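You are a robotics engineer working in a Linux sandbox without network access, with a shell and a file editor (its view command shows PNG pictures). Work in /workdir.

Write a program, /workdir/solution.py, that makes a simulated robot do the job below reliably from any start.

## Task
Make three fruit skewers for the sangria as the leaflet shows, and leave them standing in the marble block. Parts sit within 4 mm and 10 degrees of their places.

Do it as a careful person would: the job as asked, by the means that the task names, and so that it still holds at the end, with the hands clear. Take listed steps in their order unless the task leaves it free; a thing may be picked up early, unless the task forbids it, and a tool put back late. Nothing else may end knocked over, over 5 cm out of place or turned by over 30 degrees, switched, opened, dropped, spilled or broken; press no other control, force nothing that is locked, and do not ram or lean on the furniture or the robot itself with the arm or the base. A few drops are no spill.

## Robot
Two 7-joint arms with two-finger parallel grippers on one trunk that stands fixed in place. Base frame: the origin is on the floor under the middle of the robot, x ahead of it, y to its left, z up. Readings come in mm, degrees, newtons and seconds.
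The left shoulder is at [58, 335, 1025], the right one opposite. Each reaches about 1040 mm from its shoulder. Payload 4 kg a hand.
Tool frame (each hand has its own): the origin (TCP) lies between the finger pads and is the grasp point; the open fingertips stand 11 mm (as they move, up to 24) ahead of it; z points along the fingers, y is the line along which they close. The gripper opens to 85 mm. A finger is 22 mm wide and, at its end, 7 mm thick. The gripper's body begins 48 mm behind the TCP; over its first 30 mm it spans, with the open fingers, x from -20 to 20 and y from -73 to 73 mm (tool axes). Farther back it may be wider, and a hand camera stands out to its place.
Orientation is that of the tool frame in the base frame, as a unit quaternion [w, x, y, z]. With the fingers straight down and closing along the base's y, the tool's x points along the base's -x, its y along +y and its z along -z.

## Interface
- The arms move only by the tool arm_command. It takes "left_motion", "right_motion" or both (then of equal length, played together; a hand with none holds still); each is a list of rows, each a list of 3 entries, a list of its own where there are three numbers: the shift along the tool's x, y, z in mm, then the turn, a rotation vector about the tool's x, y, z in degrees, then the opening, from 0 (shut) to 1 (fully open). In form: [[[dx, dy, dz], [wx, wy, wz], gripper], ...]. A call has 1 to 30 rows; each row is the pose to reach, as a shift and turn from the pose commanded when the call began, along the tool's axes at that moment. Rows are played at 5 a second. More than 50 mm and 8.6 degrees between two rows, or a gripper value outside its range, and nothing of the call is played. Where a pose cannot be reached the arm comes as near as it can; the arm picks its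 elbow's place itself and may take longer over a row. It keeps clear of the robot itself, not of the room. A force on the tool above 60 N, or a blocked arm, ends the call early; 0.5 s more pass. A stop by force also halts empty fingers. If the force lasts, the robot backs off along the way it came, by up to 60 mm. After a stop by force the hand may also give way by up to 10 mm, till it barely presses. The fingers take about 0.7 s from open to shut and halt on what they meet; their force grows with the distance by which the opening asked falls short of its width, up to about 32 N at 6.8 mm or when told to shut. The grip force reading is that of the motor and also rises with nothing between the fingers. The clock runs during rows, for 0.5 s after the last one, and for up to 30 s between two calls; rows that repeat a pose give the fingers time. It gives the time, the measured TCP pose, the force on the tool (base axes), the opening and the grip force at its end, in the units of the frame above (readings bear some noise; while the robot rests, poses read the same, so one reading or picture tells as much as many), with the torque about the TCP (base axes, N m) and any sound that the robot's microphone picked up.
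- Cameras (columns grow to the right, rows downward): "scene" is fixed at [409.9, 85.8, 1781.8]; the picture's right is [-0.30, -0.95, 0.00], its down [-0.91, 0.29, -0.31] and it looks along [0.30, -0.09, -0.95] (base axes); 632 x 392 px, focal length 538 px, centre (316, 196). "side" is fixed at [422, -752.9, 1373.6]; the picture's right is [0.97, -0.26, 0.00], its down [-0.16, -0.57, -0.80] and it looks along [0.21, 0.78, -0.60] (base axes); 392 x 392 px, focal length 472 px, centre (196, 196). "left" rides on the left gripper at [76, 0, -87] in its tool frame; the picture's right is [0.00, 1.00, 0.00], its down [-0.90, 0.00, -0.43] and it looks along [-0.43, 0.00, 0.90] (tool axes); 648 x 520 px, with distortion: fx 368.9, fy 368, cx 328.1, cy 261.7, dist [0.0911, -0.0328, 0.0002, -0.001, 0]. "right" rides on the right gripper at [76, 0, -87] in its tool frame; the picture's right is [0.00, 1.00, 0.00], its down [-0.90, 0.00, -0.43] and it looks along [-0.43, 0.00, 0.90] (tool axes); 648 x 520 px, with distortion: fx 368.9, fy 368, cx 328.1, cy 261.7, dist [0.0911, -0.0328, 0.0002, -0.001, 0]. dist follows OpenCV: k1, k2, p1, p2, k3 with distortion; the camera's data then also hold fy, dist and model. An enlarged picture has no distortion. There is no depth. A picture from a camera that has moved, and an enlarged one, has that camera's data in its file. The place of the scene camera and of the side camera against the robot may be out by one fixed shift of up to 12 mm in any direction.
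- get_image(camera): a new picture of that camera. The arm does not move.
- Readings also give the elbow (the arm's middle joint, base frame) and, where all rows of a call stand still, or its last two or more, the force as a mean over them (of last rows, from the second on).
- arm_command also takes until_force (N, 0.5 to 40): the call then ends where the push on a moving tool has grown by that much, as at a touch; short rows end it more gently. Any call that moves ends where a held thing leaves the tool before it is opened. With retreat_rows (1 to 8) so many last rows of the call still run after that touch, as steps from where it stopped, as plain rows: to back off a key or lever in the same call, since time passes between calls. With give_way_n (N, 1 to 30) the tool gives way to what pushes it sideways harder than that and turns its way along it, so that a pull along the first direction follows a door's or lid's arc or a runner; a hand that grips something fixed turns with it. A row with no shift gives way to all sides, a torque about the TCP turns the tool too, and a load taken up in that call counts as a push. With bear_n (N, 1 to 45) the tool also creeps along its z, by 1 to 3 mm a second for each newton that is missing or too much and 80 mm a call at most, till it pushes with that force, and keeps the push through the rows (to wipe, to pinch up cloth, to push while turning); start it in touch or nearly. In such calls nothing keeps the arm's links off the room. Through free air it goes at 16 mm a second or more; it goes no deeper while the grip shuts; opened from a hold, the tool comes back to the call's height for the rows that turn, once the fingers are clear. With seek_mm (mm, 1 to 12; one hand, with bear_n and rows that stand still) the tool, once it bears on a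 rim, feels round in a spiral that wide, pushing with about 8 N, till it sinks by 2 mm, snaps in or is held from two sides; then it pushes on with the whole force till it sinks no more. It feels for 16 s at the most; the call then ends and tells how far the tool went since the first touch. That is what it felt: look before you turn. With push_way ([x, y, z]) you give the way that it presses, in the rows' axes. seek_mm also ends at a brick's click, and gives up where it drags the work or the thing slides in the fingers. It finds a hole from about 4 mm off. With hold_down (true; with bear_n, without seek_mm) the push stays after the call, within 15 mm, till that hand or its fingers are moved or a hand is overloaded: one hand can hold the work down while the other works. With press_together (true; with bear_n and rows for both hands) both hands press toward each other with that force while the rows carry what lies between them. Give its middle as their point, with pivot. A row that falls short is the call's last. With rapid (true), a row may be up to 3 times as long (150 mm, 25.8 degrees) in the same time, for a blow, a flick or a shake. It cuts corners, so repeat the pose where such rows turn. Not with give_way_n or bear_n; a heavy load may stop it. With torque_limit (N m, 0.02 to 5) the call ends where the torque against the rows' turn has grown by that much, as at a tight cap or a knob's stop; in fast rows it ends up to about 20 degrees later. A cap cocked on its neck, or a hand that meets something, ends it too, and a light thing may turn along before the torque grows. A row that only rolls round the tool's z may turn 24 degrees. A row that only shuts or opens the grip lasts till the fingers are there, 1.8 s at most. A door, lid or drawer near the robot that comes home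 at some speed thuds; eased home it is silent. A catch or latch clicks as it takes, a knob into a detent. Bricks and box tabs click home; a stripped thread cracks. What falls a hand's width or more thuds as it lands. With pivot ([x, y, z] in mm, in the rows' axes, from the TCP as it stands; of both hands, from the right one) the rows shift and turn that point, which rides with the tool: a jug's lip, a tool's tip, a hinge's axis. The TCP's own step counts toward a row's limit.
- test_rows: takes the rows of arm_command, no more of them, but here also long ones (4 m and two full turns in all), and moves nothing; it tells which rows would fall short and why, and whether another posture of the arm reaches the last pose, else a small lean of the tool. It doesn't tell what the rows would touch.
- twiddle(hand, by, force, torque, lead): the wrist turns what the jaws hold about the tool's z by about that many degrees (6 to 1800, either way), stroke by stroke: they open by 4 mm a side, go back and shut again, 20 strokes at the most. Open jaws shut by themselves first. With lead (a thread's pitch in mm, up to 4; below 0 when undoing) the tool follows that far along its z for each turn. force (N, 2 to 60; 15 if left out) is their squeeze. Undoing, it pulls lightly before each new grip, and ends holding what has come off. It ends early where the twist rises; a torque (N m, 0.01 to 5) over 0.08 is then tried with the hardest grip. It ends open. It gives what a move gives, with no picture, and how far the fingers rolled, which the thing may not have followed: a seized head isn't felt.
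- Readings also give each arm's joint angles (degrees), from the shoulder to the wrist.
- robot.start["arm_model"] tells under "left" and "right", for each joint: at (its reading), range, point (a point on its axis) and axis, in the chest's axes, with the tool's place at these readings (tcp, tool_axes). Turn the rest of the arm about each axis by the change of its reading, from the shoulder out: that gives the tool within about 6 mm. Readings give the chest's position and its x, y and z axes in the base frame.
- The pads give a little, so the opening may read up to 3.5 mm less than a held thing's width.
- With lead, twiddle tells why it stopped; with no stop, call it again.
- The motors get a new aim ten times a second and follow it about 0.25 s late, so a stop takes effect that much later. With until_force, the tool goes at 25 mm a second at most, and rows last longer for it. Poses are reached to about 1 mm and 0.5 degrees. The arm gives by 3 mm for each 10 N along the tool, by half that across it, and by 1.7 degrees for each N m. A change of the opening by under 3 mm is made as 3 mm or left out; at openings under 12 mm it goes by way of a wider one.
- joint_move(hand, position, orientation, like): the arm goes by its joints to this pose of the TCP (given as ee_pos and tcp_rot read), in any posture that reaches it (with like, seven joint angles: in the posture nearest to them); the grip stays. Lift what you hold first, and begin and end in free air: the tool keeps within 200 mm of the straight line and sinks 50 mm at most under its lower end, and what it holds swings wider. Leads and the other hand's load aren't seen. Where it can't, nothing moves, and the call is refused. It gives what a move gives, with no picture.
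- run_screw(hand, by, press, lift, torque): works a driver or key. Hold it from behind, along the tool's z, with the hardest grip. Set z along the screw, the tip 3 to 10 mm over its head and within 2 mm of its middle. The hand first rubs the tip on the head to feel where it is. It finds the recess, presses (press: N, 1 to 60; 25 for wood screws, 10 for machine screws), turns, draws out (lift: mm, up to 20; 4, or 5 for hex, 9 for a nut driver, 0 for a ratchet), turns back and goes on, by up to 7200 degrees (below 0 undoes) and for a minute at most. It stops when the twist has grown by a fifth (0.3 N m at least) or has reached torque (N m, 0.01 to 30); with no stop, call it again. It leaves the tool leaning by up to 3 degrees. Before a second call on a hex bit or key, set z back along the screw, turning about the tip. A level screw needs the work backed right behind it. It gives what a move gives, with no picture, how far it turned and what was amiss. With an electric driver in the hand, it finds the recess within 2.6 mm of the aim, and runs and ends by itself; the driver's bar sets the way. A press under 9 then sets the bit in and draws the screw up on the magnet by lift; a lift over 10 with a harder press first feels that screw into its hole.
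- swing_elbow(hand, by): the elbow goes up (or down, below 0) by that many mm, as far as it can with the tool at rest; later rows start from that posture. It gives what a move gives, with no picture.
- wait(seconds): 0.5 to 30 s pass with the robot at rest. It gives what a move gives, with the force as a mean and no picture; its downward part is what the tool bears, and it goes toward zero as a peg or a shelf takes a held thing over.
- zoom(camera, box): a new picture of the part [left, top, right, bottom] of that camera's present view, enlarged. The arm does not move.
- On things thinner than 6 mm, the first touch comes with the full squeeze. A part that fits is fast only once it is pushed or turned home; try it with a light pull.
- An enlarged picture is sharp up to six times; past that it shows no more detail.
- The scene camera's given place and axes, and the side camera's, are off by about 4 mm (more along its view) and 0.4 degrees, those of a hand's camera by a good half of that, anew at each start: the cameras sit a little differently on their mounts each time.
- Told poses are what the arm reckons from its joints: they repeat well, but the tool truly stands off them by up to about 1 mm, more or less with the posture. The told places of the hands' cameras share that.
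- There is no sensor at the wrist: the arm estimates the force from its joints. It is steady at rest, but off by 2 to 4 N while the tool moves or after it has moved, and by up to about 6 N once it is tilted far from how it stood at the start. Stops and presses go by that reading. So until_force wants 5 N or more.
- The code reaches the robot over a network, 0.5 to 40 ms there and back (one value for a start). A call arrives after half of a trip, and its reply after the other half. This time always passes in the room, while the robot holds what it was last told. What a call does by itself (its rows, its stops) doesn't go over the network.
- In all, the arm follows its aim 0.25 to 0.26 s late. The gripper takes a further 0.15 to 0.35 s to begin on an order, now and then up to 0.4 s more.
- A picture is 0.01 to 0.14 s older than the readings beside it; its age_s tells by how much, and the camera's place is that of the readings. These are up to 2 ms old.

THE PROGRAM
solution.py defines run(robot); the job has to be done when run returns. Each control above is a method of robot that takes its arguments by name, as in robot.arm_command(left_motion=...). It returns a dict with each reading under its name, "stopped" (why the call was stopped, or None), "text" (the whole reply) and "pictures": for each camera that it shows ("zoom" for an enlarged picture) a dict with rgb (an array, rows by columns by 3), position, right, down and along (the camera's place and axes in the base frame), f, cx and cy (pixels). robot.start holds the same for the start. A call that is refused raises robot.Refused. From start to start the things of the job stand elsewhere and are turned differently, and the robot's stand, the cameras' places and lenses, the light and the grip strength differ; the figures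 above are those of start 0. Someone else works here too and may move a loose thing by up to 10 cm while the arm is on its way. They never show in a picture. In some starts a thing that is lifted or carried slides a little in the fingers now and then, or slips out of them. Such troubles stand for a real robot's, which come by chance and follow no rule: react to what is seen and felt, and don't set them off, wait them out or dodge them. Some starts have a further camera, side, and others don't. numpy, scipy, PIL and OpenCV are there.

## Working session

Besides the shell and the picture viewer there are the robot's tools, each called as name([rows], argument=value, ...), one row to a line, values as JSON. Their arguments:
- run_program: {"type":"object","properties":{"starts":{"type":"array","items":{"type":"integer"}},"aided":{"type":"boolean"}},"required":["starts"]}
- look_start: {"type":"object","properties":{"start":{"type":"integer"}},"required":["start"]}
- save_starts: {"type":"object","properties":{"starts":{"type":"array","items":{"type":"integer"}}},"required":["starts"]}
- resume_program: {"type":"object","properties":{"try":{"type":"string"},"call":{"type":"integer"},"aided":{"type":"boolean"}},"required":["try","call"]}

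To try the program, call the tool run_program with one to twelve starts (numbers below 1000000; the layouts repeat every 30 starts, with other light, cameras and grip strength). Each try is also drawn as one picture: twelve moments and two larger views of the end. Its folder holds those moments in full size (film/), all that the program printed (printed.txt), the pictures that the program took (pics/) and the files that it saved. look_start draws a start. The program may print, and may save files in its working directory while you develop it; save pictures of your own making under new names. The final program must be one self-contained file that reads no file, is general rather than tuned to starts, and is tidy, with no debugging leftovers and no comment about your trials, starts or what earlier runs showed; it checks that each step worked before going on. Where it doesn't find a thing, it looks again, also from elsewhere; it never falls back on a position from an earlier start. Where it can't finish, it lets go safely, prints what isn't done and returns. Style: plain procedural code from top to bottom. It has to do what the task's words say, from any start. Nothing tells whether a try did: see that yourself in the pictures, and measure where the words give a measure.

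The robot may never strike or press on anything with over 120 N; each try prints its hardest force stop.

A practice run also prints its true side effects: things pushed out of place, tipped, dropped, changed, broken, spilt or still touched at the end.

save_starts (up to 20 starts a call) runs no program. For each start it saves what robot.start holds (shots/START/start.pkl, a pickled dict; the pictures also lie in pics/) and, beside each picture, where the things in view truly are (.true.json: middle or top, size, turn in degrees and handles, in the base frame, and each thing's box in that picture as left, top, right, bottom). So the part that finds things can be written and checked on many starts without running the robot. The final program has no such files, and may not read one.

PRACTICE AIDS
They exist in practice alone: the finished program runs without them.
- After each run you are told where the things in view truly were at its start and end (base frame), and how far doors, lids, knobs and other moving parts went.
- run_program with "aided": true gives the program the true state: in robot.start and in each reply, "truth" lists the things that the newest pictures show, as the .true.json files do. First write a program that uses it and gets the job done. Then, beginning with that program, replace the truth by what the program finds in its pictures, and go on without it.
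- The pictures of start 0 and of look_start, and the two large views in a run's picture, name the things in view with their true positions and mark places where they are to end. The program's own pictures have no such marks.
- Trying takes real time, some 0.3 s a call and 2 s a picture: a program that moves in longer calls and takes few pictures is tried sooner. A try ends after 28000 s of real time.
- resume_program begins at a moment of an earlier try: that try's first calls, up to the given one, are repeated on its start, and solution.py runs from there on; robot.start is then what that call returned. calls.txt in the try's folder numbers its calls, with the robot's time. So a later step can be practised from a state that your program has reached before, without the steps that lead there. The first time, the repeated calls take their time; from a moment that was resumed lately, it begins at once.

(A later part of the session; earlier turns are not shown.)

run_program(starts=[1,4,14,16,17,18,19,44,74,2], aided=true)

```text
start 1: the program ran to its end; ended at 939 s after 557 calls; force stops 0; side effects: none; picture: runs/015_start1/film.png
truly, at the start (base frame, mm): marble block middle [749.0, -27.0, 759.0], turned -89.0 degrees; bamboo skewer middle [584.0, -24.0, 748.0], turned 90.0 degrees; orange wheel middle [763.0, -249.0, 755.0], turned 39.0 degrees; melon ball middle [606.0, 301.0, 761.0], turned 151.0 degrees; lemon wheel middle [777.0, 289.0, 755.0], turned -19.0 degrees; cored strawberry middle [590.0, -341.0, 764.0], turned -111.0 degrees; bamboo skewer middle [631.0, 35.0, 748.0], turned -95.0 degrees; orange wheel middle [587.0, -245.0, 755.0], turned -11.0 degrees; melon ball middle [689.0, 297.0, 761.0], turned -43.0 degrees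; lemon wheel middle [684.0, 198.0, 755.0], turned -85.0 degrees; cored strawberry middle [601.0, 208.0, 764.0], turned 131.0 degrees; bamboo skewer middle [681.0, 10.0, 748.0], turned 86.0 degrees; orange wheel middle [675.0, -342.0, 755.0], turned -26.0 degrees; melon ball middle [770.0, 196.0, 761.0], turned 104.0 degrees; lemon wheel middle [678.0, -251.0, 755.0], turned 77.0 degrees; cored strawberry middle [759.0, -350.0, 764.0], turned -116.0 degrees
truly, at the end (base frame, mm): marble block middle [749.0, -27.0, 759.0], turned -89.0 degrees; bamboo skewer middle [584.0, -24.0, 748.0], turned 90.0 degrees; orange wheel middle [763.0, -249.0, 755.0], turned 39.0 degrees; melon ball middle [606.0, 301.0, 761.0], turned 151.0 degrees; lemon wheel middle [777.0, 289.0, 755.0], turned -19.0 degrees; cored strawberry middle [590.0, -341.0, 764.0], turned -111.0 degrees; bamboo skewer middle [620.0, -24.0, 748.0], turned -91.0 degrees; orange wheel middle [587.0, -245.0, 755.0], turned -11.0 degrees; melon ball middle [689.0, 297.0, 761.0], turned -43.0 degrees; lemon wheel middle [684.0, 198.0, 755.0], turned -85.0 degrees; cored strawberry middle [601.0, 208.0, 764.0], turned 131.0 degrees; bamboo skewer middle [681.0, 10.0, 748.0], turned 86.0 degrees; orange wheel middle [675.0, -342.0, 755.0], turned -26.0 degrees; melon ball middle [770.0, 196.0, 761.0], turned 104.0 degrees; lemon wheel middle [678.0, -251.0, 755.0], turned 77.0 degrees; cored strawberry middle [759.0, -350.0, 764.0], turned -116.0 degrees
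calls 557 real 622

start 4: the program ran to its end; ended at 941 s after 539 calls; force stops 0; side effects: none; picture: runs/015_start4/film.png
truly, at the start (base frame, mm): marble block middle [753.0, 20.0, 759.0], turned -96.0 degrees; bamboo skewer middle [578.0, -62.0, 748.0], turned 84.0 degrees; orange wheel middle [760.0, -231.0, 755.0], turned 38.0 degrees; melon ball middle [615.0, 341.0, 761.0], turned 155.0 degrees; lemon wheel middle [787.0, 341.0, 755.0], turned -15.0 degrees; cored strawberry middle [585.0, -320.0, 764.0], turned -112.0 degrees; bamboo skewer middle [629.0, -1.0, 748.0], turned -88.0 degrees; orange wheel middle [584.0, -224.0, 755.0], turned -12.0 degrees; melon ball middle [698.0, 343.0, 761.0], turned -39.0 degrees; lemon wheel middle [700.0, 244.0, 755.0], turned -81.0 degrees; cored strawberry middle [617.0, 248.0, 764.0], turned 135.0 degrees; bamboo skewer middle [671.0, 7.0, 748.0], turned 91.0 degrees; orange wheel middle [670.0, -323.0, 755.0], turned -27.0 degrees; melon ball middle [787.0, 248.0, 761.0], turned 108.0 degrees; lemon wheel middle [675.0, -232.0, 755.0], turned 76.0 degrees; cored strawberry middle [755.0, -332.0, 764.0], turned -117.0 degrees
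truly, at the end (base frame, mm): marble block middle [753.0, 20.0, 759.0], turned -96.0 degrees; bamboo skewer middle [578.0, -62.0, 748.0], turned 84.0 degrees; orange wheel middle [760.0, -231.0, 755.0], turned 38.0 degrees; melon ball middle [615.0, 341.0, 761.0], turned 155.0 degrees; lemon wheel middle [787.0, 341.0, 755.0], turned -15.0 degrees; cored strawberry middle [585.0, -320.0, 764.0], turned -112.0 degrees; bamboo skewer middle [620.0, 80.0, 748.0], turned -90.0 degrees; orange wheel middle [584.0, -224.0, 755.0], turned -12.0 degrees; melon ball middle [698.0, 343.0, 761.0], turned -39.0 degrees; lemon wheel middle [700.0, 244.0, 755.0], turned -81.0 degrees; cored strawberry middle [617.0, 248.0, 764.0], turned 135.0 degrees; bamboo skewer middle [561.0, 21.0, 748.0], turned 90.0 degrees; orange wheel middle [670.0, -323.0, 755.0], turned -27.0 degrees; melon ball middle [787.0, 248.0, 761.0], turned 108.0 degrees; lemon wheel middle [675.0, -232.0, 755.0], turned 76.0 degrees; cored strawberry middle [755.0, -332.0, 764.0], turned -117.0 degrees
6 the skewer slipped out of the fingers 0.0
calls 539 real 649

start 14: the program ran to its end; ended at 902 s after 533 calls; force stops 0; side effects: none; picture: runs/015_start14/film.png
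truly, at the start (base frame, mm): marble block middle [754.0, -13.0, 759.0], turned -86.0 degrees; bamboo skewer middle [574.0, 55.0, 748.0], turned 74.0 degrees; orange wheel middle [755.0, -248.0, 755.0], turned 41.0 degrees; melon ball middle [609.0, 355.0, 761.0], turned 155.0 degrees; lemon wheel middle [780.0, 355.0, 755.0], turned -15.0 degrees; cored strawberry middle [583.0, -344.0, 764.0], turned -110.0 degrees; bamboo skewer middle [645.0, 7.0, 748.0], turned -89.0 degrees; orange wheel middle [579.0, -248.0, 755.0], turned -10.0 degrees; melon ball middle [692.0, 357.0, 761.0], turned -39.0 degrees; lemon wheel middle [694.0, 259.0, 755.0], turned -81.0 degrees; cored strawberry middle [611.0, 262.0, 764.0], turned 135.0 degrees; bamboo skewer middle [682.0, 8.0, 748.0], turned 87.0 degrees; orange wheel middle [669.0, -343.0, 755.0], turned -25.0 degrees; melon ball middle [780.0, 262.0, 761.0], turned 108.0 degrees; lemon wheel middle [670.0, -252.0, 755.0], turned 78.0 degrees; cored strawberry middle [754.0, -350.0, 764.0], turned -114.0 degrees
truly, at the end (base frame, mm): marble block middle [754.0, -13.0, 759.0], turned -86.0 degrees; bamboo skewer middle [574.0, 55.0, 748.0], turned 74.0 degrees; orange wheel middle [755.0, -248.0, 755.0], turned 41.0 degrees; melon ball middle [609.0, 355.0, 761.0], turned 155.0 degrees; lemon wheel middle [780.0, 355.0, 755.0], turned -15.0 degrees; cored strawberry middle [583.0, -344.0, 764.0], turned -110.0 degrees; bamboo skewer middle [621.0, 29.0, 748.0], turned -90.0 degrees; orange wheel middle [579.0, -248.0, 755.0], turned -10.0 degrees; melon ball middle [692.0, 357.0, 761.0], turned -39.0 degrees; lemon wheel middle [694.0, 259.0, 755.0], turned -81.0 degrees; cored strawberry middle [611.0, 262.0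, 764.0], turned 135.0 degrees; bamboo skewer middle [682.0, 8.0, 748.0], turned 87.0 degrees; orange wheel middle [669.0, -343.0, 755.0], turned -25.0 degrees; melon ball middle [780.0, 262.0, 761.0], turned 108.0 degrees; lemon wheel middle [670.0, -252.0, 755.0], turned 78.0 degrees; cored strawberry middle [754.0, -350.0, 764.0], turned -114.0 degrees
calls 533 real 614

start 16: the program ran to its end; ended at 983 s after 562 calls; force stops 0; side effects: none; picture: runs/015_start16/film.png
truly, at the start (base frame, mm): marble block middle [778.0, 16.0, 759.0], turned -93.0 degrees; bamboo skewer middle [552.0, -25.0, 748.0], turned 89.0 degrees; orange wheel middle [757.0, -257.0, 755.0], turned 43.0 degrees; melon ball middle [609.0, 314.0, 761.0], turned 158.0 degrees; lemon wheel middle [781.0, 321.0, 755.0], turned -13.0 degrees; cored strawberry middle [591.0, -362.0, 764.0], turned -107.0 degrees; bamboo skewer middle [620.0, 47.0, 748.0], turned -103.0 degrees; orange wheel middle [581.0, -266.0, 755.0], turned -7.0 degrees; melon ball middle [692.0, 319.0, 761.0], turned -36.0 degrees; lemon wheel middle [698.0, 221.0, 755.0], turned -79.0 degrees; cored strawberry middle [615.0, 221.0, 764.0], turned 138.0 degrees; bamboo skewer middle [687.0, -19.0, 748.0], turned 86.0 degrees; orange wheel middle [676.0, -357.0, 755.0], turned -22.0 degrees; melon ball middle [784.0, 228.0, 761.0], turned 110.0 degrees; lemon wheel middle [672.0, -266.0, 755.0], turned 81.0 degrees; cored strawberry middle [761.0, -359.0, 764.0], turned -112.0 degrees
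truly, at the end (base frame, mm): marble block middle [778.0, 16.0, 759.0], turned -93.0 degrees; bamboo skewer middle [552.0, -25.0, 748.0], turned 89.0 degrees; orange wheel middle [757.0, -257.0, 755.0], turned 43.0 degrees; melon ball middle [609.0, 314.0, 761.0], turned 158.0 degrees; lemon wheel middle [781.0, 321.0, 755.0], turned -13.0 degrees; cored strawberry middle [591.0, -362.0, 764.0], turned -107.0 degrees; bamboo skewer middle [620.0, 30.0, 748.0], turned -90.0 degrees; orange wheel middle [581.0, -266.0, 755.0], turned -7.0 degrees; melon ball middle [692.0, 319.0, 761.0], turned -36.0 degrees; lemon wheel middle [698.0, 221.0, 755.0], turned -79.0 degrees; cored strawberry middle [615.0, 221.0, 764.0], turned 138.0 degrees; bamboo skewer middle [590.0, -129.0, 749.0], turned -90.0 degrees; orange wheel middle [676.0, -357.0, 755.0], turned -22.0 degrees; melon ball middle [784.0, 228.0, 761.0], turned 110.0 degrees; lemon wheel middle [672.0, -266.0, 755.0], turned 81.0 degrees; cored strawberry middle [761.0, -359.0, 764.0], turned -112.0 degrees
10 the skewer slipped out of the fingers 0.0
calls 562 real 658

start 17: the program ran to its end; ended at 912 s after 536 calls; force stops 0; side effects: none; picture: runs/015_start17/film.png
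truly, at the start (base frame, mm): marble block middle [760.0, 17.0, 759.0], turned -101.0 degrees; bamboo skewer middle [570.0, -34.0, 748.0], turned 99.0 degrees; orange wheel middle [774.0, -203.0, 755.0], turned 39.0 degrees; melon ball middle [613.0, 335.0, 761.0], turned 148.0 degrees; lemon wheel middle [783.0, 314.0, 755.0], turned -22.0 degrees; cored strawberry middle [600.0, -293.0, 764.0], turned -111.0 degrees; bamboo skewer middle [629.0, 55.0, 748.0], turned -89.0 degrees; orange wheel middle [598.0, -197.0, 755.0], turned -12.0 degrees; melon ball middle [696.0, 326.0, 761.0], turned -46.0 degrees; lemon wheel middle [686.0, 229.0, 755.0], turned -88.0 degrees; cored strawberry middle [604.0, 243.0, 764.0], turned 128.0 degrees; bamboo skewer middle [669.0, 30.0, 748.0], turned 94.0 degrees; orange wheel middle [685.0, -295.0, 755.0], turned -27.0 degrees; melon ball middle [772.0, 222.0, 761.0], turned 101.0 degrees; lemon wheel middle [689.0, -204.0, 755.0], turned 77.0 degrees; cored strawberry middle [770.0, -304.0, 764.0], turned -116.0 degrees
truly, at the end (base frame, mm): marble block middle [760.0, 17.0, 759.0], turned -101.0 degrees; bamboo skewer middle [562.0, -28.0, 748.0], turned 90.0 degrees; orange wheel middle [774.0, -203.0, 755.0], turned 39.0 degrees; melon ball middle [613.0, 335.0, 761.0], turned 148.0 degrees; lemon wheel middle [783.0, 314.0, 755.0], turned -22.0 degrees; cored strawberry middle [600.0, -293.0, 764.0], turned -111.0 degrees; bamboo skewer middle [635.0, 55.0, 748.0], turned -94.0 degrees; orange wheel middle [598.0, -197.0, 755.0], turned -12.0 degrees; melon ball middle [696.0, 326.0, 761.0], turned -46.0 degrees; lemon wheel middle [686.0, 229.0, 755.0], turned -88.0 degrees; cored strawberry middle [604.0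, 243.0, 764.0], turned 128.0 degrees; bamboo skewer middle [619.0, 22.0, 748.0], turned 89.0 degrees; orange wheel middle [685.0, -295.0, 755.0], turned -27.0 degrees; melon ball middle [772.0, 222.0, 761.0], turned 101.0 degrees; lemon wheel middle [689.0, -204.0, 755.0], turned 77.0 degrees; cored strawberry middle [770.0, -304.0, 764.0], turned -116.0 degrees
calls 536 real 636

start 18: the program ran to its end; ended at 563 s after 319 calls; force stops 0; side effects: skewer on the floor; skewer on the floor; picture: runs/015_start18/film.png
truly, at the start (base frame, mm): marble block middle [775.0, -10.0, 759.0], turned -82.0 degrees; bamboo skewer middle [577.0, 63.0, 748.0], turned 99.0 degrees; orange wheel middle [762.0, -205.0, 755.0], turned 48.0 degrees; melon ball middle [588.0, 339.0, 761.0], turned 161.0 degrees; lemon wheel middle [759.0, 355.0, 755.0], turned -10.0 degrees; cored strawberry middle [604.0, -322.0, 764.0], turned -103.0 degrees; bamboo skewer middle [638.0, -5.0, 748.0], turned -91.0 degrees; orange wheel middle [588.0, -227.0, 755.0], turned -3.0 degrees; melon ball middle [671.0, 349.0, 761.0], turned -33.0 degrees; lemon wheel middle [682.0, 251.0, 755.0], turned -76.0 degrees; cored strawberry middle [599.0, 247.0, 764.0], turned 141.0 degrees; bamboo skewer middle [679.0, -43.0, 748.0], turned 86.0 degrees; orange wheel middle [689.0, -310.0, 755.0], turned -18.0 degrees; melon ball middle [767.0, 263.0, 761.0], turned 113.0 degrees; lemon wheel middle [678.0, -220.0, 755.0], turned 86.0 degrees; cored strawberry middle [774.0, -306.0, 764.0], turned -107.0 degrees
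truly, at the end (base frame, mm): marble block middle [775.0, -10.0, 759.0], turned -82.0 degrees; bamboo skewer middle [560.0, -79.0, 748.0], turned 90.0 degrees; orange wheel middle [762.0, -205.0, 755.0], turned 48.0 degrees; melon ball middle [588.0, 339.0, 761.0], turned 161.0 degrees; lemon wheel middle [759.0, 355.0, 755.0], turned -10.0 degrees; cored strawberry middle [604.0, -322.0, 764.0], turned -103.0 degrees; bamboo skewer middle [565.0, 665.0, 8.0], turned 51.0 degrees; orange wheel middle [588.0, -227.0, 755.0], turned -3.0 degrees; melon ball middle [671.0, 349.0, 761.0], turned -33.0 degrees; lemon wheel middle [682.0, 251.0, 755.0], turned -76.0 degrees; cored strawberry middle [599.0, 247.0, 764.0], turned 141.0 degrees; bamboo skewer middle [432.0, 39.0, 8.0], turned -118.0 degrees; orange wheel middle [689.0, -310.0, 755.0], turned -18.0 degrees; melon ball middle [767.0, 263.0, 761.0], turned 113.0 degrees; lemon wheel middle [678.0, -220.0, 755.0], turned 86.0 degrees; cored strawberry middle [774.0, -306.0, 764.0], turned -107.0 degrees
3 the skewer slipped out of the fingers 1.3
6 the skewer slipped out of the fingers 0.0
13 the skewer slipped out of the fingers 4.5
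14 the arm fell short of a pose 30.1
calls 319 real 405

start 19: the program ran to its end; ended at 944 s after 546 calls; force stops 0; side effects: none; picture: runs/015_start19/film.png
truly, at the start (base frame, mm): marble block middle [742.0, -1.0, 759.0], turned -90.0 degrees; bamboo skewer middle [564.0, 11.0, 748.0], turned 89.0 degrees; orange wheel middle [768.0, -214.0, 755.0], turned 40.0 degrees; melon ball middle [585.0, 356.0, 761.0], turned 155.0 degrees; lemon wheel middle [757.0, 353.0, 755.0], turned -16.0 degrees; cored strawberry middle [597.0, -309.0, 764.0], turned -110.0 degrees; bamboo skewer middle [623.0, 1.0, 748.0], turned -96.0 degrees; orange wheel middle [592.0, -213.0, 755.0], turned -10.0 degrees; melon ball middle [668.0, 356.0, 761.0], turned -39.0 degrees; lemon wheel middle [669.0, 257.0, 755.0], turned -82.0 degrees; cored strawberry middle [586.0, 263.0, 764.0], turned 134.0 degrees; bamboo skewer middle [674.0, 12.0, 748.0], turned 94.0 degrees; orange wheel middle [682.0, -308.0, 755.0], turned -25.0 degrees; melon ball middle [755.0, 260.0, 761.0], turned 107.0 degrees; lemon wheel middle [683.0, -217.0, 755.0], turned 78.0 degrees; cored strawberry middle [767.0, -315.0, 764.0], turned -115.0 degrees
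truly, at the end (base frame, mm): marble block middle [742.0, -1.0, 759.0], turned -90.0 degrees; bamboo skewer middle [564.0, 11.0, 748.0], turned 89.0 degrees; orange wheel middle [768.0, -214.0, 755.0], turned 40.0 degrees; melon ball middle [585.0, 356.0, 761.0], turned 155.0 degrees; lemon wheel middle [757.0, 353.0, 755.0], turned -16.0 degrees; cored strawberry middle [597.0, -309.0, 764.0], turned -110.0 degrees; bamboo skewer middle [620.0, 29.0, 748.0], turned -90.0 degrees; orange wheel middle [592.0, -213.0, 755.0], turned -10.0 degrees; melon ball middle [668.0, 356.0, 761.0], turned -39.0 degrees; lemon wheel middle [669.0, 257.0, 755.0], turned -82.0 degrees; cored strawberry middle [586.0, 263.0, 764.0], turned 134.0 degrees; bamboo skewer middle [674.0, 12.0, 748.0], turned 94.0 degrees; orange wheel middle [682.0, -308.0, 755.0], turned -25.0 degrees; melon ball middle [755.0, 260.0, 761.0], turned 107.0 degrees; lemon wheel middle [683.0, -217.0, 755.0], turned 78.0 degrees; cored strawberry middle [767.0, -315.0, 764.0], turned -115.0 degrees
19 the skewer slipped out of the fingers 0.0
calls 546 real 651

start 44: the program ran to its end; ended at 920 s after 533 calls; force stops 0; side effects: none; picture: runs/015_start44/film.png
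truly, at the start (base frame, mm): marble block middle [754.0, -13.0, 759.0], turned -86.0 degrees; bamboo skewer middle [574.0, 55.0, 748.0], turned 74.0 degrees; orange wheel middle [755.0, -248.0, 755.0], turned 41.0 degrees; melon ball middle [609.0, 355.0, 761.0], turned 155.0 degrees; lemon wheel middle [780.0, 355.0, 755.0], turned -15.0 degrees; cored strawberry middle [583.0, -344.0, 764.0], turned -110.0 degrees; bamboo skewer middle [645.0, 7.0, 748.0], turned -89.0 degrees; orange wheel middle [579.0, -248.0, 755.0], turned -10.0 degrees; melon ball middle [692.0, 357.0, 761.0], turned -39.0 degrees; lemon wheel middle [694.0, 259.0, 755.0], turned -81.0 degrees; cored strawberry middle [611.0, 262.0, 764.0], turned 135.0 degrees; bamboo skewer middle [682.0, 8.0, 748.0], turned 87.0 degrees; orange wheel middle [669.0, -343.0, 755.0], turned -25.0 degrees; melon ball middle [780.0, 262.0, 761.0], turned 108.0 degrees; lemon wheel middle [670.0, -252.0, 755.0], turned 78.0 degrees; cored strawberry middle [754.0, -350.0, 764.0], turned -114.0 degrees
truly, at the end (base frame, mm): marble block middle [754.0, -13.0, 759.0], turned -86.0 degrees; bamboo skewer middle [567.0, 108.0, 748.0], turned 67.0 degrees; orange wheel middle [755.0, -248.0, 755.0], turned 41.0 degrees; melon ball middle [609.0, 355.0, 761.0], turned 155.0 degrees; lemon wheel middle [780.0, 355.0, 755.0], turned -15.0 degrees; cored strawberry middle [583.0, -344.0, 764.0], turned -110.0 degrees; bamboo skewer middle [620.0, 29.0, 748.0], turned -90.0 degrees; orange wheel middle [579.0, -248.0, 755.0], turned -10.0 degrees; melon ball middle [692.0, 357.0, 761.0], turned -39.0 degrees; lemon wheel middle [694.0, 259.0, 755.0], turned -81.0 degrees; cored strawberry middle [611.0,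 262.0, 764.0], turned 135.0 degrees; bamboo skewer middle [682.0, 8.0, 748.0], turned 87.0 degrees; orange wheel middle [669.0, -343.0, 755.0], turned -25.0 degrees; melon ball middle [780.0, 262.0, 761.0], turned 108.0 degrees; lemon wheel middle [670.0, -252.0, 755.0], turned 78.0 degrees; cored strawberry middle [754.0, -350.0, 764.0], turned -114.0 degrees
calls 533 real 631

start 74: the program ran to its end; ended at 916 s after 533 calls; force stops 0; side effects: none; picture: runs/015_start74/film.png
truly, at the start (base frame, mm): marble block middle [754.0, -13.0, 759.0], turned -86.0 degrees; bamboo skewer middle [574.0, 55.0, 748.0], turned 74.0 degrees; orange wheel middle [755.0, -248.0, 755.0], turned 41.0 degrees; melon ball middle [609.0, 355.0, 761.0], turned 155.0 degrees; lemon wheel middle [780.0, 355.0, 755.0], turned -15.0 degrees; cored strawberry middle [583.0, -344.0, 764.0], turned -110.0 degrees; bamboo skewer middle [645.0, 7.0, 748.0], turned -89.0 degrees; orange wheel middle [579.0, -248.0, 755.0], turned -10.0 degrees; melon ball middle [692.0, 357.0, 761.0], turned -39.0 degrees; lemon wheel middle [694.0, 259.0, 755.0], turned -81.0 degrees; cored strawberry middle [611.0, 262.0, 764.0], turned 135.0 degrees; bamboo skewer middle [682.0, 8.0, 748.0], turned 87.0 degrees; orange wheel middle [669.0, -343.0, 755.0], turned -25.0 degrees; melon ball middle [780.0, 262.0, 761.0], turned 108.0 degrees; lemon wheel middle [670.0, -252.0, 755.0], turned 78.0 degrees; cored strawberry middle [754.0, -350.0, 764.0], turned -114.0 degrees
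truly, at the end (base frame, mm): marble block middle [754.0, -13.0, 759.0], turned -86.0 degrees; bamboo skewer middle [574.0, 55.0, 748.0], turned 74.0 degrees; orange wheel middle [755.0, -248.0, 755.0], turned 41.0 degrees; melon ball middle [609.0, 355.0, 761.0], turned 155.0 degrees; lemon wheel middle [780.0, 355.0, 755.0], turned -15.0 degrees; cored strawberry middle [583.0, -344.0, 764.0], turned -110.0 degrees; bamboo skewer middle [621.0, 30.0, 748.0], turned -90.0 degrees; orange wheel middle [579.0, -248.0, 755.0], turned -10.0 degrees; melon ball middle [692.0, 357.0, 761.0], turned -39.0 degrees; lemon wheel middle [694.0, 259.0, 755.0], turned -81.0 degrees; cored strawberry middle [611.0, 262.0, 764.0], turned 135.0 degrees; bamboo skewer middle [682.0, 8.0, 748.0], turned 87.0 degrees; orange wheel middle [669.0, -343.0, 755.0], turned -25.0 degrees; melon ball middle [780.0, 262.0, 761.0], turned 108.0 degrees; lemon wheel middle [670.0, -252.0, 755.0], turned 78.0 degrees; cored strawberry middle [754.0, -350.0, 764.0], turned -114.0 degrees
calls 533 real 614

start 2: the program ran to its end; ended at 980 s after 569 calls; force stops 0; side effects: skewer on the floor; picture: runs/015_start2/film.png
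truly, at the start (base frame, mm): marble block middle [761.0, -11.0, 759.0], turned -91.0 degrees; bamboo skewer middle [584.0, -47.0, 748.0], turned 94.0 degrees; orange wheel middle [776.0, -242.0, 755.0], turned 34.0 degrees; melon ball middle [583.0, 284.0, 761.0], turned 155.0 degrees; lemon wheel middle [755.0, 283.0, 755.0], turned -16.0 degrees; cored strawberry middle [595.0, -318.0, 764.0], turned -116.0 degrees; bamboo skewer middle [635.0, 24.0, 748.0], turned -82.0 degrees; orange wheel middle [601.0, -222.0, 755.0], turned -16.0 degrees; melon ball middle [667.0, 285.0, 761.0], turned -39.0 degrees; lemon wheel middle [668.0, 187.0, 755.0], turned -82.0 degrees; cored strawberry middle [585.0, 191.0, 764.0], turned 135.0 degrees; bamboo skewer middle [687.0, 13.0, 748.0], turned 86.0 degrees; orange wheel middle [680.0, -327.0, 755.0], turned -31.0 degrees; melon ball middle [754.0, 190.0, 761.0], turned 107.0 degrees; lemon wheel middle [691.0, -237.0, 755.0], turned 72.0 degrees; cored strawberry middle [764.0, -342.0, 764.0], turned -121.0 degrees
truly, at the end (base frame, mm): marble block middle [761.0, -11.0, 759.0], turned -91.0 degrees; bamboo skewer middle [584.0, -47.0, 748.0], turned 94.0 degrees; orange wheel middle [776.0, -242.0, 755.0], turned 34.0 degrees; melon ball middle [583.0, 284.0, 761.0], turned 155.0 degrees; lemon wheel middle [755.0, 283.0, 755.0], turned -16.0 degrees; cored strawberry middle [595.0, -318.0, 764.0], turned -116.0 degrees; bamboo skewer middle [24.0, 378.0, 8.0], turned 59.0 degrees; orange wheel middle [601.0, -222.0, 755.0], turned -16.0 degrees; melon ball middle [667.0, 285.0, 761.0], turned -39.0 degrees; lemon wheel middle [668.0, 187.0, 755.0], turned -82.0 degrees; cored strawberry middle [585.0,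 191.0, 764.0], turned 135.0 degrees; bamboo skewer middle [620.0, 19.0, 748.0], turned 90.0 degrees; orange wheel middle [680.0, -327.0, 755.0], turned -31.0 degrees; melon ball middle [754.0, 190.0, 761.0], turned 107.0 degrees; lemon wheel middle [691.0, -237.0, 755.0], turned 72.0 degrees; cored strawberry middle [764.0, -342.0, 764.0], turned -121.0 degrees
11 the skewer slipped out of the fingers 4.1
calls 569 real 662
```

```bash
cd /workdir; ls; ls w; cat w/mk.sh mk.sh 2>/dev/null; wc -l w/main.py; sed -n 1,330p w/main.py
```

```text
mk.sh
pics
runs
shots
solution.py
start0
w
col.py
core.py
dbg.py
e1.py
e2.py
e3.py
e4.py
fg.py
h.py
j.py
jj.py
lg.py
lib0.py
lib1.py
m0.png
m12.png
m18.png
m6.png
main.py
main_v1.py
main_v2.py
me.py
me2.py
mo.py
mont.py
o.png
o1.png
o2.png
o3.png
p.py
rp.py
s.py
sl.py
t1.py
t2.py
t3.py
t4.py
tb.py
tf.py
th.py
tp.py
tq.py
tr.py
ts.py
v.py
x1.py
cd /workdir; cat w/main.py w/dbg.py > solution.py; python3 -c "
import ast;ast.parse(open('/workdir/solution.py').read())"; python3 -m pyflakes solution.py 2>/dev/null
911 w/main.py
"""Make three fruit skewers as the leaflet shows and leave them standing in the marble block.

Lengths are in mm and angles in degrees. A hand's attitude is given as a yaw (the heading that it
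faces) and a tilt (how far its fingers are raised from straight down toward that heading). Every
fine move is aimed with the camera of the hand that makes it.
"""
from contextlib import suppress
from itertools import product
from types import SimpleNamespace as Record

import cv2
import numpy as np
from scipy.ndimage import gaussian_filter1d, maximum_filter1d
from scipy.spatial.transform import Rotation

UP = np.array([0.0, 0.0, 1.0])
SIDE = {"left": 1, "right": -1}
EASY_POSTURE = [-8, 19, 2, 96, -20, 54, 60]
CAMERA_DOWN_TILT = 25.5     # the hand's camera looks straight down
THREADING_TILT = 40         # the hand's camera looks down the bore of a held fruit

TABLE, BOARD, BLOCK_TOP = 740, 749, 778
MAP_CORNER, MAP_SIZE = np.array([500, -440]), (450, 880)    # maps of the table have one cell per mm
LEAFLET_X, LEAFLET_HALF_WIDTH = 835, 220
BLOCK_LENGTH, BLOCK_WIDTH, SOCKET_PITCH, SOCKET_WIDTH, SOCKET_DEPTH = 236, 72, 78, 17, 20
HANDLE_LENGTH, PIN_LENGTH = 60, 105

# In the leaflet's order. colour: least hue, most hue, least saturation. levels: the heights between
# which a part is about as wide as it gets. rings: the radius and height of each circle that shows when
# a fruit is seen along its bore.
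PARTS = {
    "skewer": Record(width=16, height=16, colour=(33, 46, 0.25), levels=(1, 15)),
    "orange": Record(width=54, height=12, colour=(12, 35, 0.2), levels=(3, 11),
                     rings=[(3.5, 1), (6.25, 12), (21.6, 12)]),
    "melon": Record(width=31, height=25, colour=(62, 150, 0.16), levels=(9, 16),
                    rings=[(3.5, 1), (4.15, 25), (8.95, 25), (14.75, 13)]),
    "lemon": Record(width=44, height=12, colour=(45, 62, 0.3), levels=(3, 11),
                    rings=[(3.5, 1), (5.1, 12), (17.4, 12)]),
    "strawberry": Record(width=34, height=31, colour=(-25, 15, 0.3), levels=(8, 16),
                         rings=[(3.5, 1), (4.7, 31), (6.7, 31), (16.1, 11)]),
}


class Setback(Exception):
    """A step did not go as it should."""


# ---------------------------------------------------------------- geometry

def heading(yaw):
    return np.array([np.cos(np.radians(yaw)), np.sin(np.radians(yaw)), 0.0])


def attitude(yaw, tilt):
    """The tool's axes as the columns of a matrix."""
    cos, sin = np.cos(np.radians(tilt)), np.sin(np.radians(tilt))
    return np.column_stack([cos * heading(yaw) + sin * UP, heading(yaw - 90), sin * heading(yaw) - cos * UP])


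def turned(points, yaw):
    return np.asarray(points, float) @ np.array([heading(yaw), heading(yaw + 90), UP])


def unwrapped(hand, yaw):
    """The same yaw, within the range that this hand's wrist turns through."""
    low = -180 - 20 * SIDE[hand]
    return (yaw - low) % 360 + low


def apart(a, b):
    return np.hypot(a[0] - b[0], a[1] - b[1])


def rectangle(length, width):
    return np.array([[1, 1, 0], [-1, 1, 0], [-1, -1, 0], [1, -1, 0], [1, 1, 0]]) * [length / 2, width / 2, 0]


def circle(radius, count=24):
    return radius * np.array([heading(360 * k / count) for k in range(count + 1)])


def pieces(corners, length):
    """A chain of corners, cut into straight pieces of about that length."""
    parts = []
    for a, b in zip(corners, corners[1:]):
        points = np.linspace(a, b, max(1, round(np.linalg.norm(np.subtract(b, a)) / length)) + 1)
        parts.append(np.stack([points[:-1], points[1:]], 1))
    return np.concatenate(parts)


def fingertip(opening):
    """How far the fingertips stand ahead of the TCP."""
    return np.interp(opening, [0, 32, 44, 54, 70, 85], [24, 23.6, 22, 20.4, 16.5, 11])


def stretch(hand, position, angles):
    """How far the wrist is from the shoulder in this pose."""
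    return np.linalg.norm(position - 310 * attitude(*angles)[:, 2] - [58, 335 * SIDE[hand], 1025])


def finger_drop(tilt, opening):
    """How far the fingers reach below the TCP."""
    return fingertip(opening) * np.cos(np.radians(tilt)) + 11 * abs(np.sin(np.radians(tilt)))


def socket(block, index):
    """The middle of a socket's mouth; the first is the leftmost."""
    return block.top + (1 - index) * SOCKET_PITCH * heading(block.yaw + 90)


def seat(job, hand, index, layer):
    """The point on a skewer where its fruit of that layer (from 0) rests."""
    below = sum(part.height for part in list(PARTS.values())[1:layer + 1])
    return socket(job.blocks[hand], index) + (HANDLE_LENGTH - SOCKET_DEPTH + below) * UP


# ---------------------------------------------------------------- moving

def pose(job, hand):
    w, x, y, z = job.reply[hand + "_tcp_rot"]
    return np.array(job.reply[hand + "_ee_pos"], float), Rotation.from_quat([x, y, z, w]).as_matrix()


def yaw_and_tilt(job, hand):
    axes = pose(job, hand)[1]
    yaw, tilt = np.degrees(np.arctan2([axes[0, 1], axes[2, 0]], [-axes[1, 1], -axes[2, 2]]))
    return np.array([unwrapped(hand, yaw), tilt])


def command(job, hand, rows, **options):
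    """Play rows of (shift, turn). Returns whether a force that was asked for ended them."""
    motion = [[list(shift), list(turn), job.opening[hand] / 85] for shift, turn in rows]
    job.reply = job.robot.arm_command(**{hand + "_motion": motion}, **options)
    stopped = job.reply["stopped"]
    if job.load and ("left the tool" in (stopped or "") or job.reply[hand + "_opening"] < 8):
        lost, job.load = job.load, None
        raise Setback(f"the {lost.kind} slipped out of the fingers")
    if stopped and not options:
        raise Setback(stopped)
    return bool(stopped)


def move(job, hand, position, angles=None, step=40, settle=0, **options):
    """Go straight to a position and a (yaw, tilt), by at most step mm a row. Returns whether a touch ended it."""
    job.angles[hand] = angles = job.angles[hand] if angles is None else np.array(angles, float)
    count = 30
    while count >= 30:
        (here, axes), now = pose(job, hand), yaw_and_tilt(job, hand)
        count = int(max(np.linalg.norm(position - here) / step, np.linalg.norm(angles - now) / 7.5)) + 1
        shares = np.minimum(np.arange(1, count + settle + 1)[:30] / count, 1)
        rows = [(share * (position - here) @ axes,
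                 Rotation.from_matrix(axes.T @ attitude(*(now + share * (angles - now)))).as_rotvec(degrees=True))
                for share in shares]
        if command(job, hand, rows, **options):
            return True
        if (np.linalg.norm(here + shares[-1] * (position - here) - pose(job, hand)[0]) > 12
                or np.linalg.norm(now + shares[-1] * (angles - now) - yaw_and_tilt(job, hand)) > 6):
            raise Setback("the arm fell short of a pose")
    return False


def set_opening(job, hand, opening):
    if abs(opening - job.opening[hand]) > 1:
        job.opening[hand] = min(opening, 85)
        command(job, hand, [(np.zeros(3), np.zeros(3))] * 2)


def lower(job, hand, position, expected=None, step=3, force=8):
    """Go down to a position, or till something is met; returns the height that was reached.

    The force reading is noisy, so a touch above the expected height counts only if it comes twice.
    """
    last = None
    for _ in range(6):
        touched = move(job, hand, position, step=step, until_force=force)
        height = pose(job, hand)[0][2]
        if not touched or (expected is not None and height < expected) or (last and last - height < 2):
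            break
        last = height
    return height


# ---------------------------------------------------------------- keeping clear

def cells(points):
    """The (row, column) of the map cell under each point."""
    return np.clip(np.round(np.asarray(points)[..., :2] - MAP_CORNER), 0, np.subtract(MAP_SIZE, 1)).astype(np.int32)


def raise_map(heights, outline, top):
    patch = cv2.fillConvexPoly(np.zeros_like(heights), np.ascontiguousarray(cells(outline)[:, ::-1]), float(top))
    np.maximum(heights, patch, out=heights)


def footprint(thing, margin=0):
    """The outline of a loose thing, or of a skewer's handle."""
    width = PARTS[thing.kind].width + 2 * margin
    if thing.kind == "skewer":
        return thing.at + turned(rectangle(HANDLE_LENGTH + 2 * margin, width), thing.yaw)
    return thing.at + circle(width / 2, 12)


def obstacle_maps(job, hand, but=None):
    """Maps of how high things stand on the table, with ever wider margins round them."""
    heights = job.ground.copy()
    raise_map(heights, rectangle(120, 2 * LEAFLET_HALF_WIDTH) + [LEAFLET_X + 60, 0, 0], TABLE + 80)
    raise_map(heights, rectangle(120, 2 * LEAFLET_HALF_WIDTH) + [LEAFLET_X + 85, 0, 0], TABLE + 300)
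    for index, stack in enumerate(job.stacks):
        base = seat(job, hand, index, 0)
        if stack:
            raise_map(heights, base + circle(7), base[2] + PIN_LENGTH)
            raise_map(heights, base + circle(13), base[2])
        for layer, kind in enumerate(stack[1:]):
            raise_map(heights, base + circle(PARTS[kind].width / 2 + 2), seat(job, hand, index, layer + 1)[2])
    for thing in job.things:
        if thing is not but:
            raise_map(heights, footprint(thing), thing.at[2] + PARTS[thing.kind].height)
            if thing.kind == "skewer":
                pin = rectangle(PIN_LENGTH, 5) + [(HANDLE_LENGTH + PIN_LENGTH) / 2, 0, 0]
                raise_map(heights, thing.at + turned(pin, thing.yaw), thing.at[2] + 11)
    return [cv2.dilate(heights, cv2.getStructuringElement(cv2.MORPH_ELLIPSE, (2 * margin + 1,) * 2))
            for margin in (1, 3, 6, 10)]


def hand_points(opening):
    """Points all over the hand, in its tool frame."""
    y, tip = opening / 2, fingertip(opening)
    boxes = [((-9, 9), (y, y + 7), (tip - 3, tip)), ((-11, 11), (y, y + 7), (tip - 38, tip - 3)),
             ((-7, 7), (y + 7, y + 12), (tip - 38, tip - 8)), ((-14, 14), (y + 5, y + 29), (tip - 60, tip - 42)),
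             ((-20, 20), (0, 68), (-95, -52)), ((-56, 38), (0, 38), (-160, -85)), ((38, 96), (0, 14), (-116, -84)),
             ((-46, 76), (0, 46), (-260, -138))]
    half = np.concatenate([np.stack(np.meshgrid(*[
        np.linspace(low, high, int((high - low) / (5 if box[2][1] > -40 else 14)) + 2) for low, high in box
    ]), -1).reshape(-1, 3) for box in boxes])
    return np.concatenate([half, half * [1, -1, 1]])


def crowding(maps, points, spare=0):
    """A cost for points that are to stay spare mm above everything: 0 if they keep the widest margin."""
    row, column = cells(points).T
    return (400, 60, 20, 5, 0)[sum(bool((points[:, 2] > heights[row, column] + spare).all()) for heights in maps)]


def travel(job, hand, position, angles, step=40, settle=0):
    """Go to a pose: straight if that way is free, or else over or round what is in the way."""
    def cost(route):
        poses = np.concatenate([np.linspace(a, b, int(np.linalg.norm((b - a) / [12, 12, 12, 5, 5])) + 2)
                                for a, b in zip(route, route[1:])])
        return (max(crowding(maps, p[:3] + body @ attitude(*p[3:]).T, 5) for p in poses)
                + 3 * max(0, max(stretch(hand, p[:3], p[3:]) for p in poses) - 728))

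    maps = obstacle_maps(job, hand)
    body = np.concatenate([hand_points(job.opening[hand])] + ([job.load.points] if job.load else []))
    start = np.concatenate([pose(job, hand)[0], yaw_and_tilt(job, hand)])
    goal = np.array([*position, unwrapped(hand, angles[0]), angles[1]])
    routes = [[start, goal]]
    if cost(routes[0]):
        for level, rounding in product((850, 900, 960, 1010), (False, True)):
            ends = [np.array([*p[:2], max(p[2], level), *p[3:]]) for p in (start, goal)]
            nearer = [np.array([min(p[0], 580), *p[1:]]) for p in ends if rounding]
            routes.append([ends[0], *nearer, ends[1]])
    last = start
    for point in min(routes, key=cost):
        if not (np.allclose(point, last) or np.allclose(point, goal)):
            move(job, hand, point[:3], point[3:], step)
        last = point
    move(job, hand, goal[:3], goal[3:], step, settle)


def park(job, hand):
    """Take a hand out of the way, and bring the arm back to its easy posture."""
    position, angles = np.array([560.0, 330 * SIDE[hand], 1000]), (-40 * SIDE[hand], 20)
    if np.linalg.norm(pose(job, hand)[0] - position) > 5:
        travel(job, hand, position, angles)
    if np.abs(np.subtract(job.reply[hand + "_joint angles"], EASY_POSTURE)).max() > 40:
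        x, y, z, w = Rotation.from_matrix(attitude(*angles)).as_quat()
        with suppress(job.robot.Refused):
            job.reply = job.robot.joint_move(hand=hand, position=list(position), orientation=[w, x, y, z],
                                             like=EASY_POSTURE)


def use(job, hand):
    """Make this hand the only one over the work."""
    if job.hand != hand:
        park(job, job.hand)
    job.hand = hand


# ---------------------------------------------------------------- pictures

def project(pic, points):
    offset = np.asarray(points, float) - pic["position"]
    depth = np.maximum(offset @ pic["along"], 1.0)
    x, y = offset @ pic["right"] / depth, offset @ pic["down"] / depth
    if pic.get("dist") is not None:
        k1, k2, p1, p2, k3 = pic["dist"]
        r2 = np.minimum(x * x + y * y, 2.0)
        gain = 1 + r2 * (k1 + r2 * (k2 + r2 * k3))
        x, y = (x * gain + 2 * p1 * x * y + p2 * (r2 + 2 * x * x),
                y * gain + 2 * p2 * x * y + p1 * (r2 + 2 * y * y))
    return np.stack([pic["cx"] + pic["f"] * x, pic["cy"] + pic.get("fy", pic["f"]) * y], -1)


def sample(image, pixels, border=cv2.BORDER_CONSTANT):
    grid = pixels.reshape(len(pixels), -1, 2).astype(np.float32)
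    values = cv2.remap(image, grid, None, cv2.INTER_LINEAR, borderMode=border)
    return values.reshape(pixels.shape[:-1] + image.shape[2:])


def look(job, hand, at=None, size=None):
    """A calibrated picture from a hand's camera, or a close-up, size mm wide, of the point at."""
    camera, (position, axes) = job.cameras[hand], pose(job, hand)
    if at is None:
        pic = dict(job.robot.get_image(camera=hand)["pictures"][hand])
    else:
        lens = job.robot.start["pictures"][hand]
        right, down, depth = camera.axes @ ((at - position) @ axes - camera.place)
        half = max(54, size / 2 * lens["f"] / depth) * np.array([1, 0.8])
        middle = np.clip(lens["f"] * np.array([right, down]) / depth + [lens["cx"], lens["cy"]],
                         half, lens["rgb"].shape[1::-1] - half)
        box = [int(n) for n in (*(middle - half), *(middle + half))]
        pic = dict(job.robot.zoom(camera=hand, box=box)["pictures"]["zoom"])
    pic["position"] = position + axes @ camera.place
    pic["right"], pic["down"], pic["along"] = camera.axes @ axes.T
    pic["rgb"] = cv2.GaussianBlur((pic["rgb"] * camera.gains).astype(np.float32), (0, 0), 0.7)
    pic["log"] = np.log(pic["rgb"] + 8)
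    pic["clear"] = np.ones(pic["rgb"].shape[:2], np.float32)
    y, tip = job.reply[hand + "_opening"] / 2 - 0.5, fingertip(job.reply[hand + "_opening"]) + 1
    finger = np.array([[12, y, tip], [-12, y, tip], [12, y + 13, tip], [-20, y - 4, -50], [20, y + 50, -50]])
    for side in (1, -1):
```

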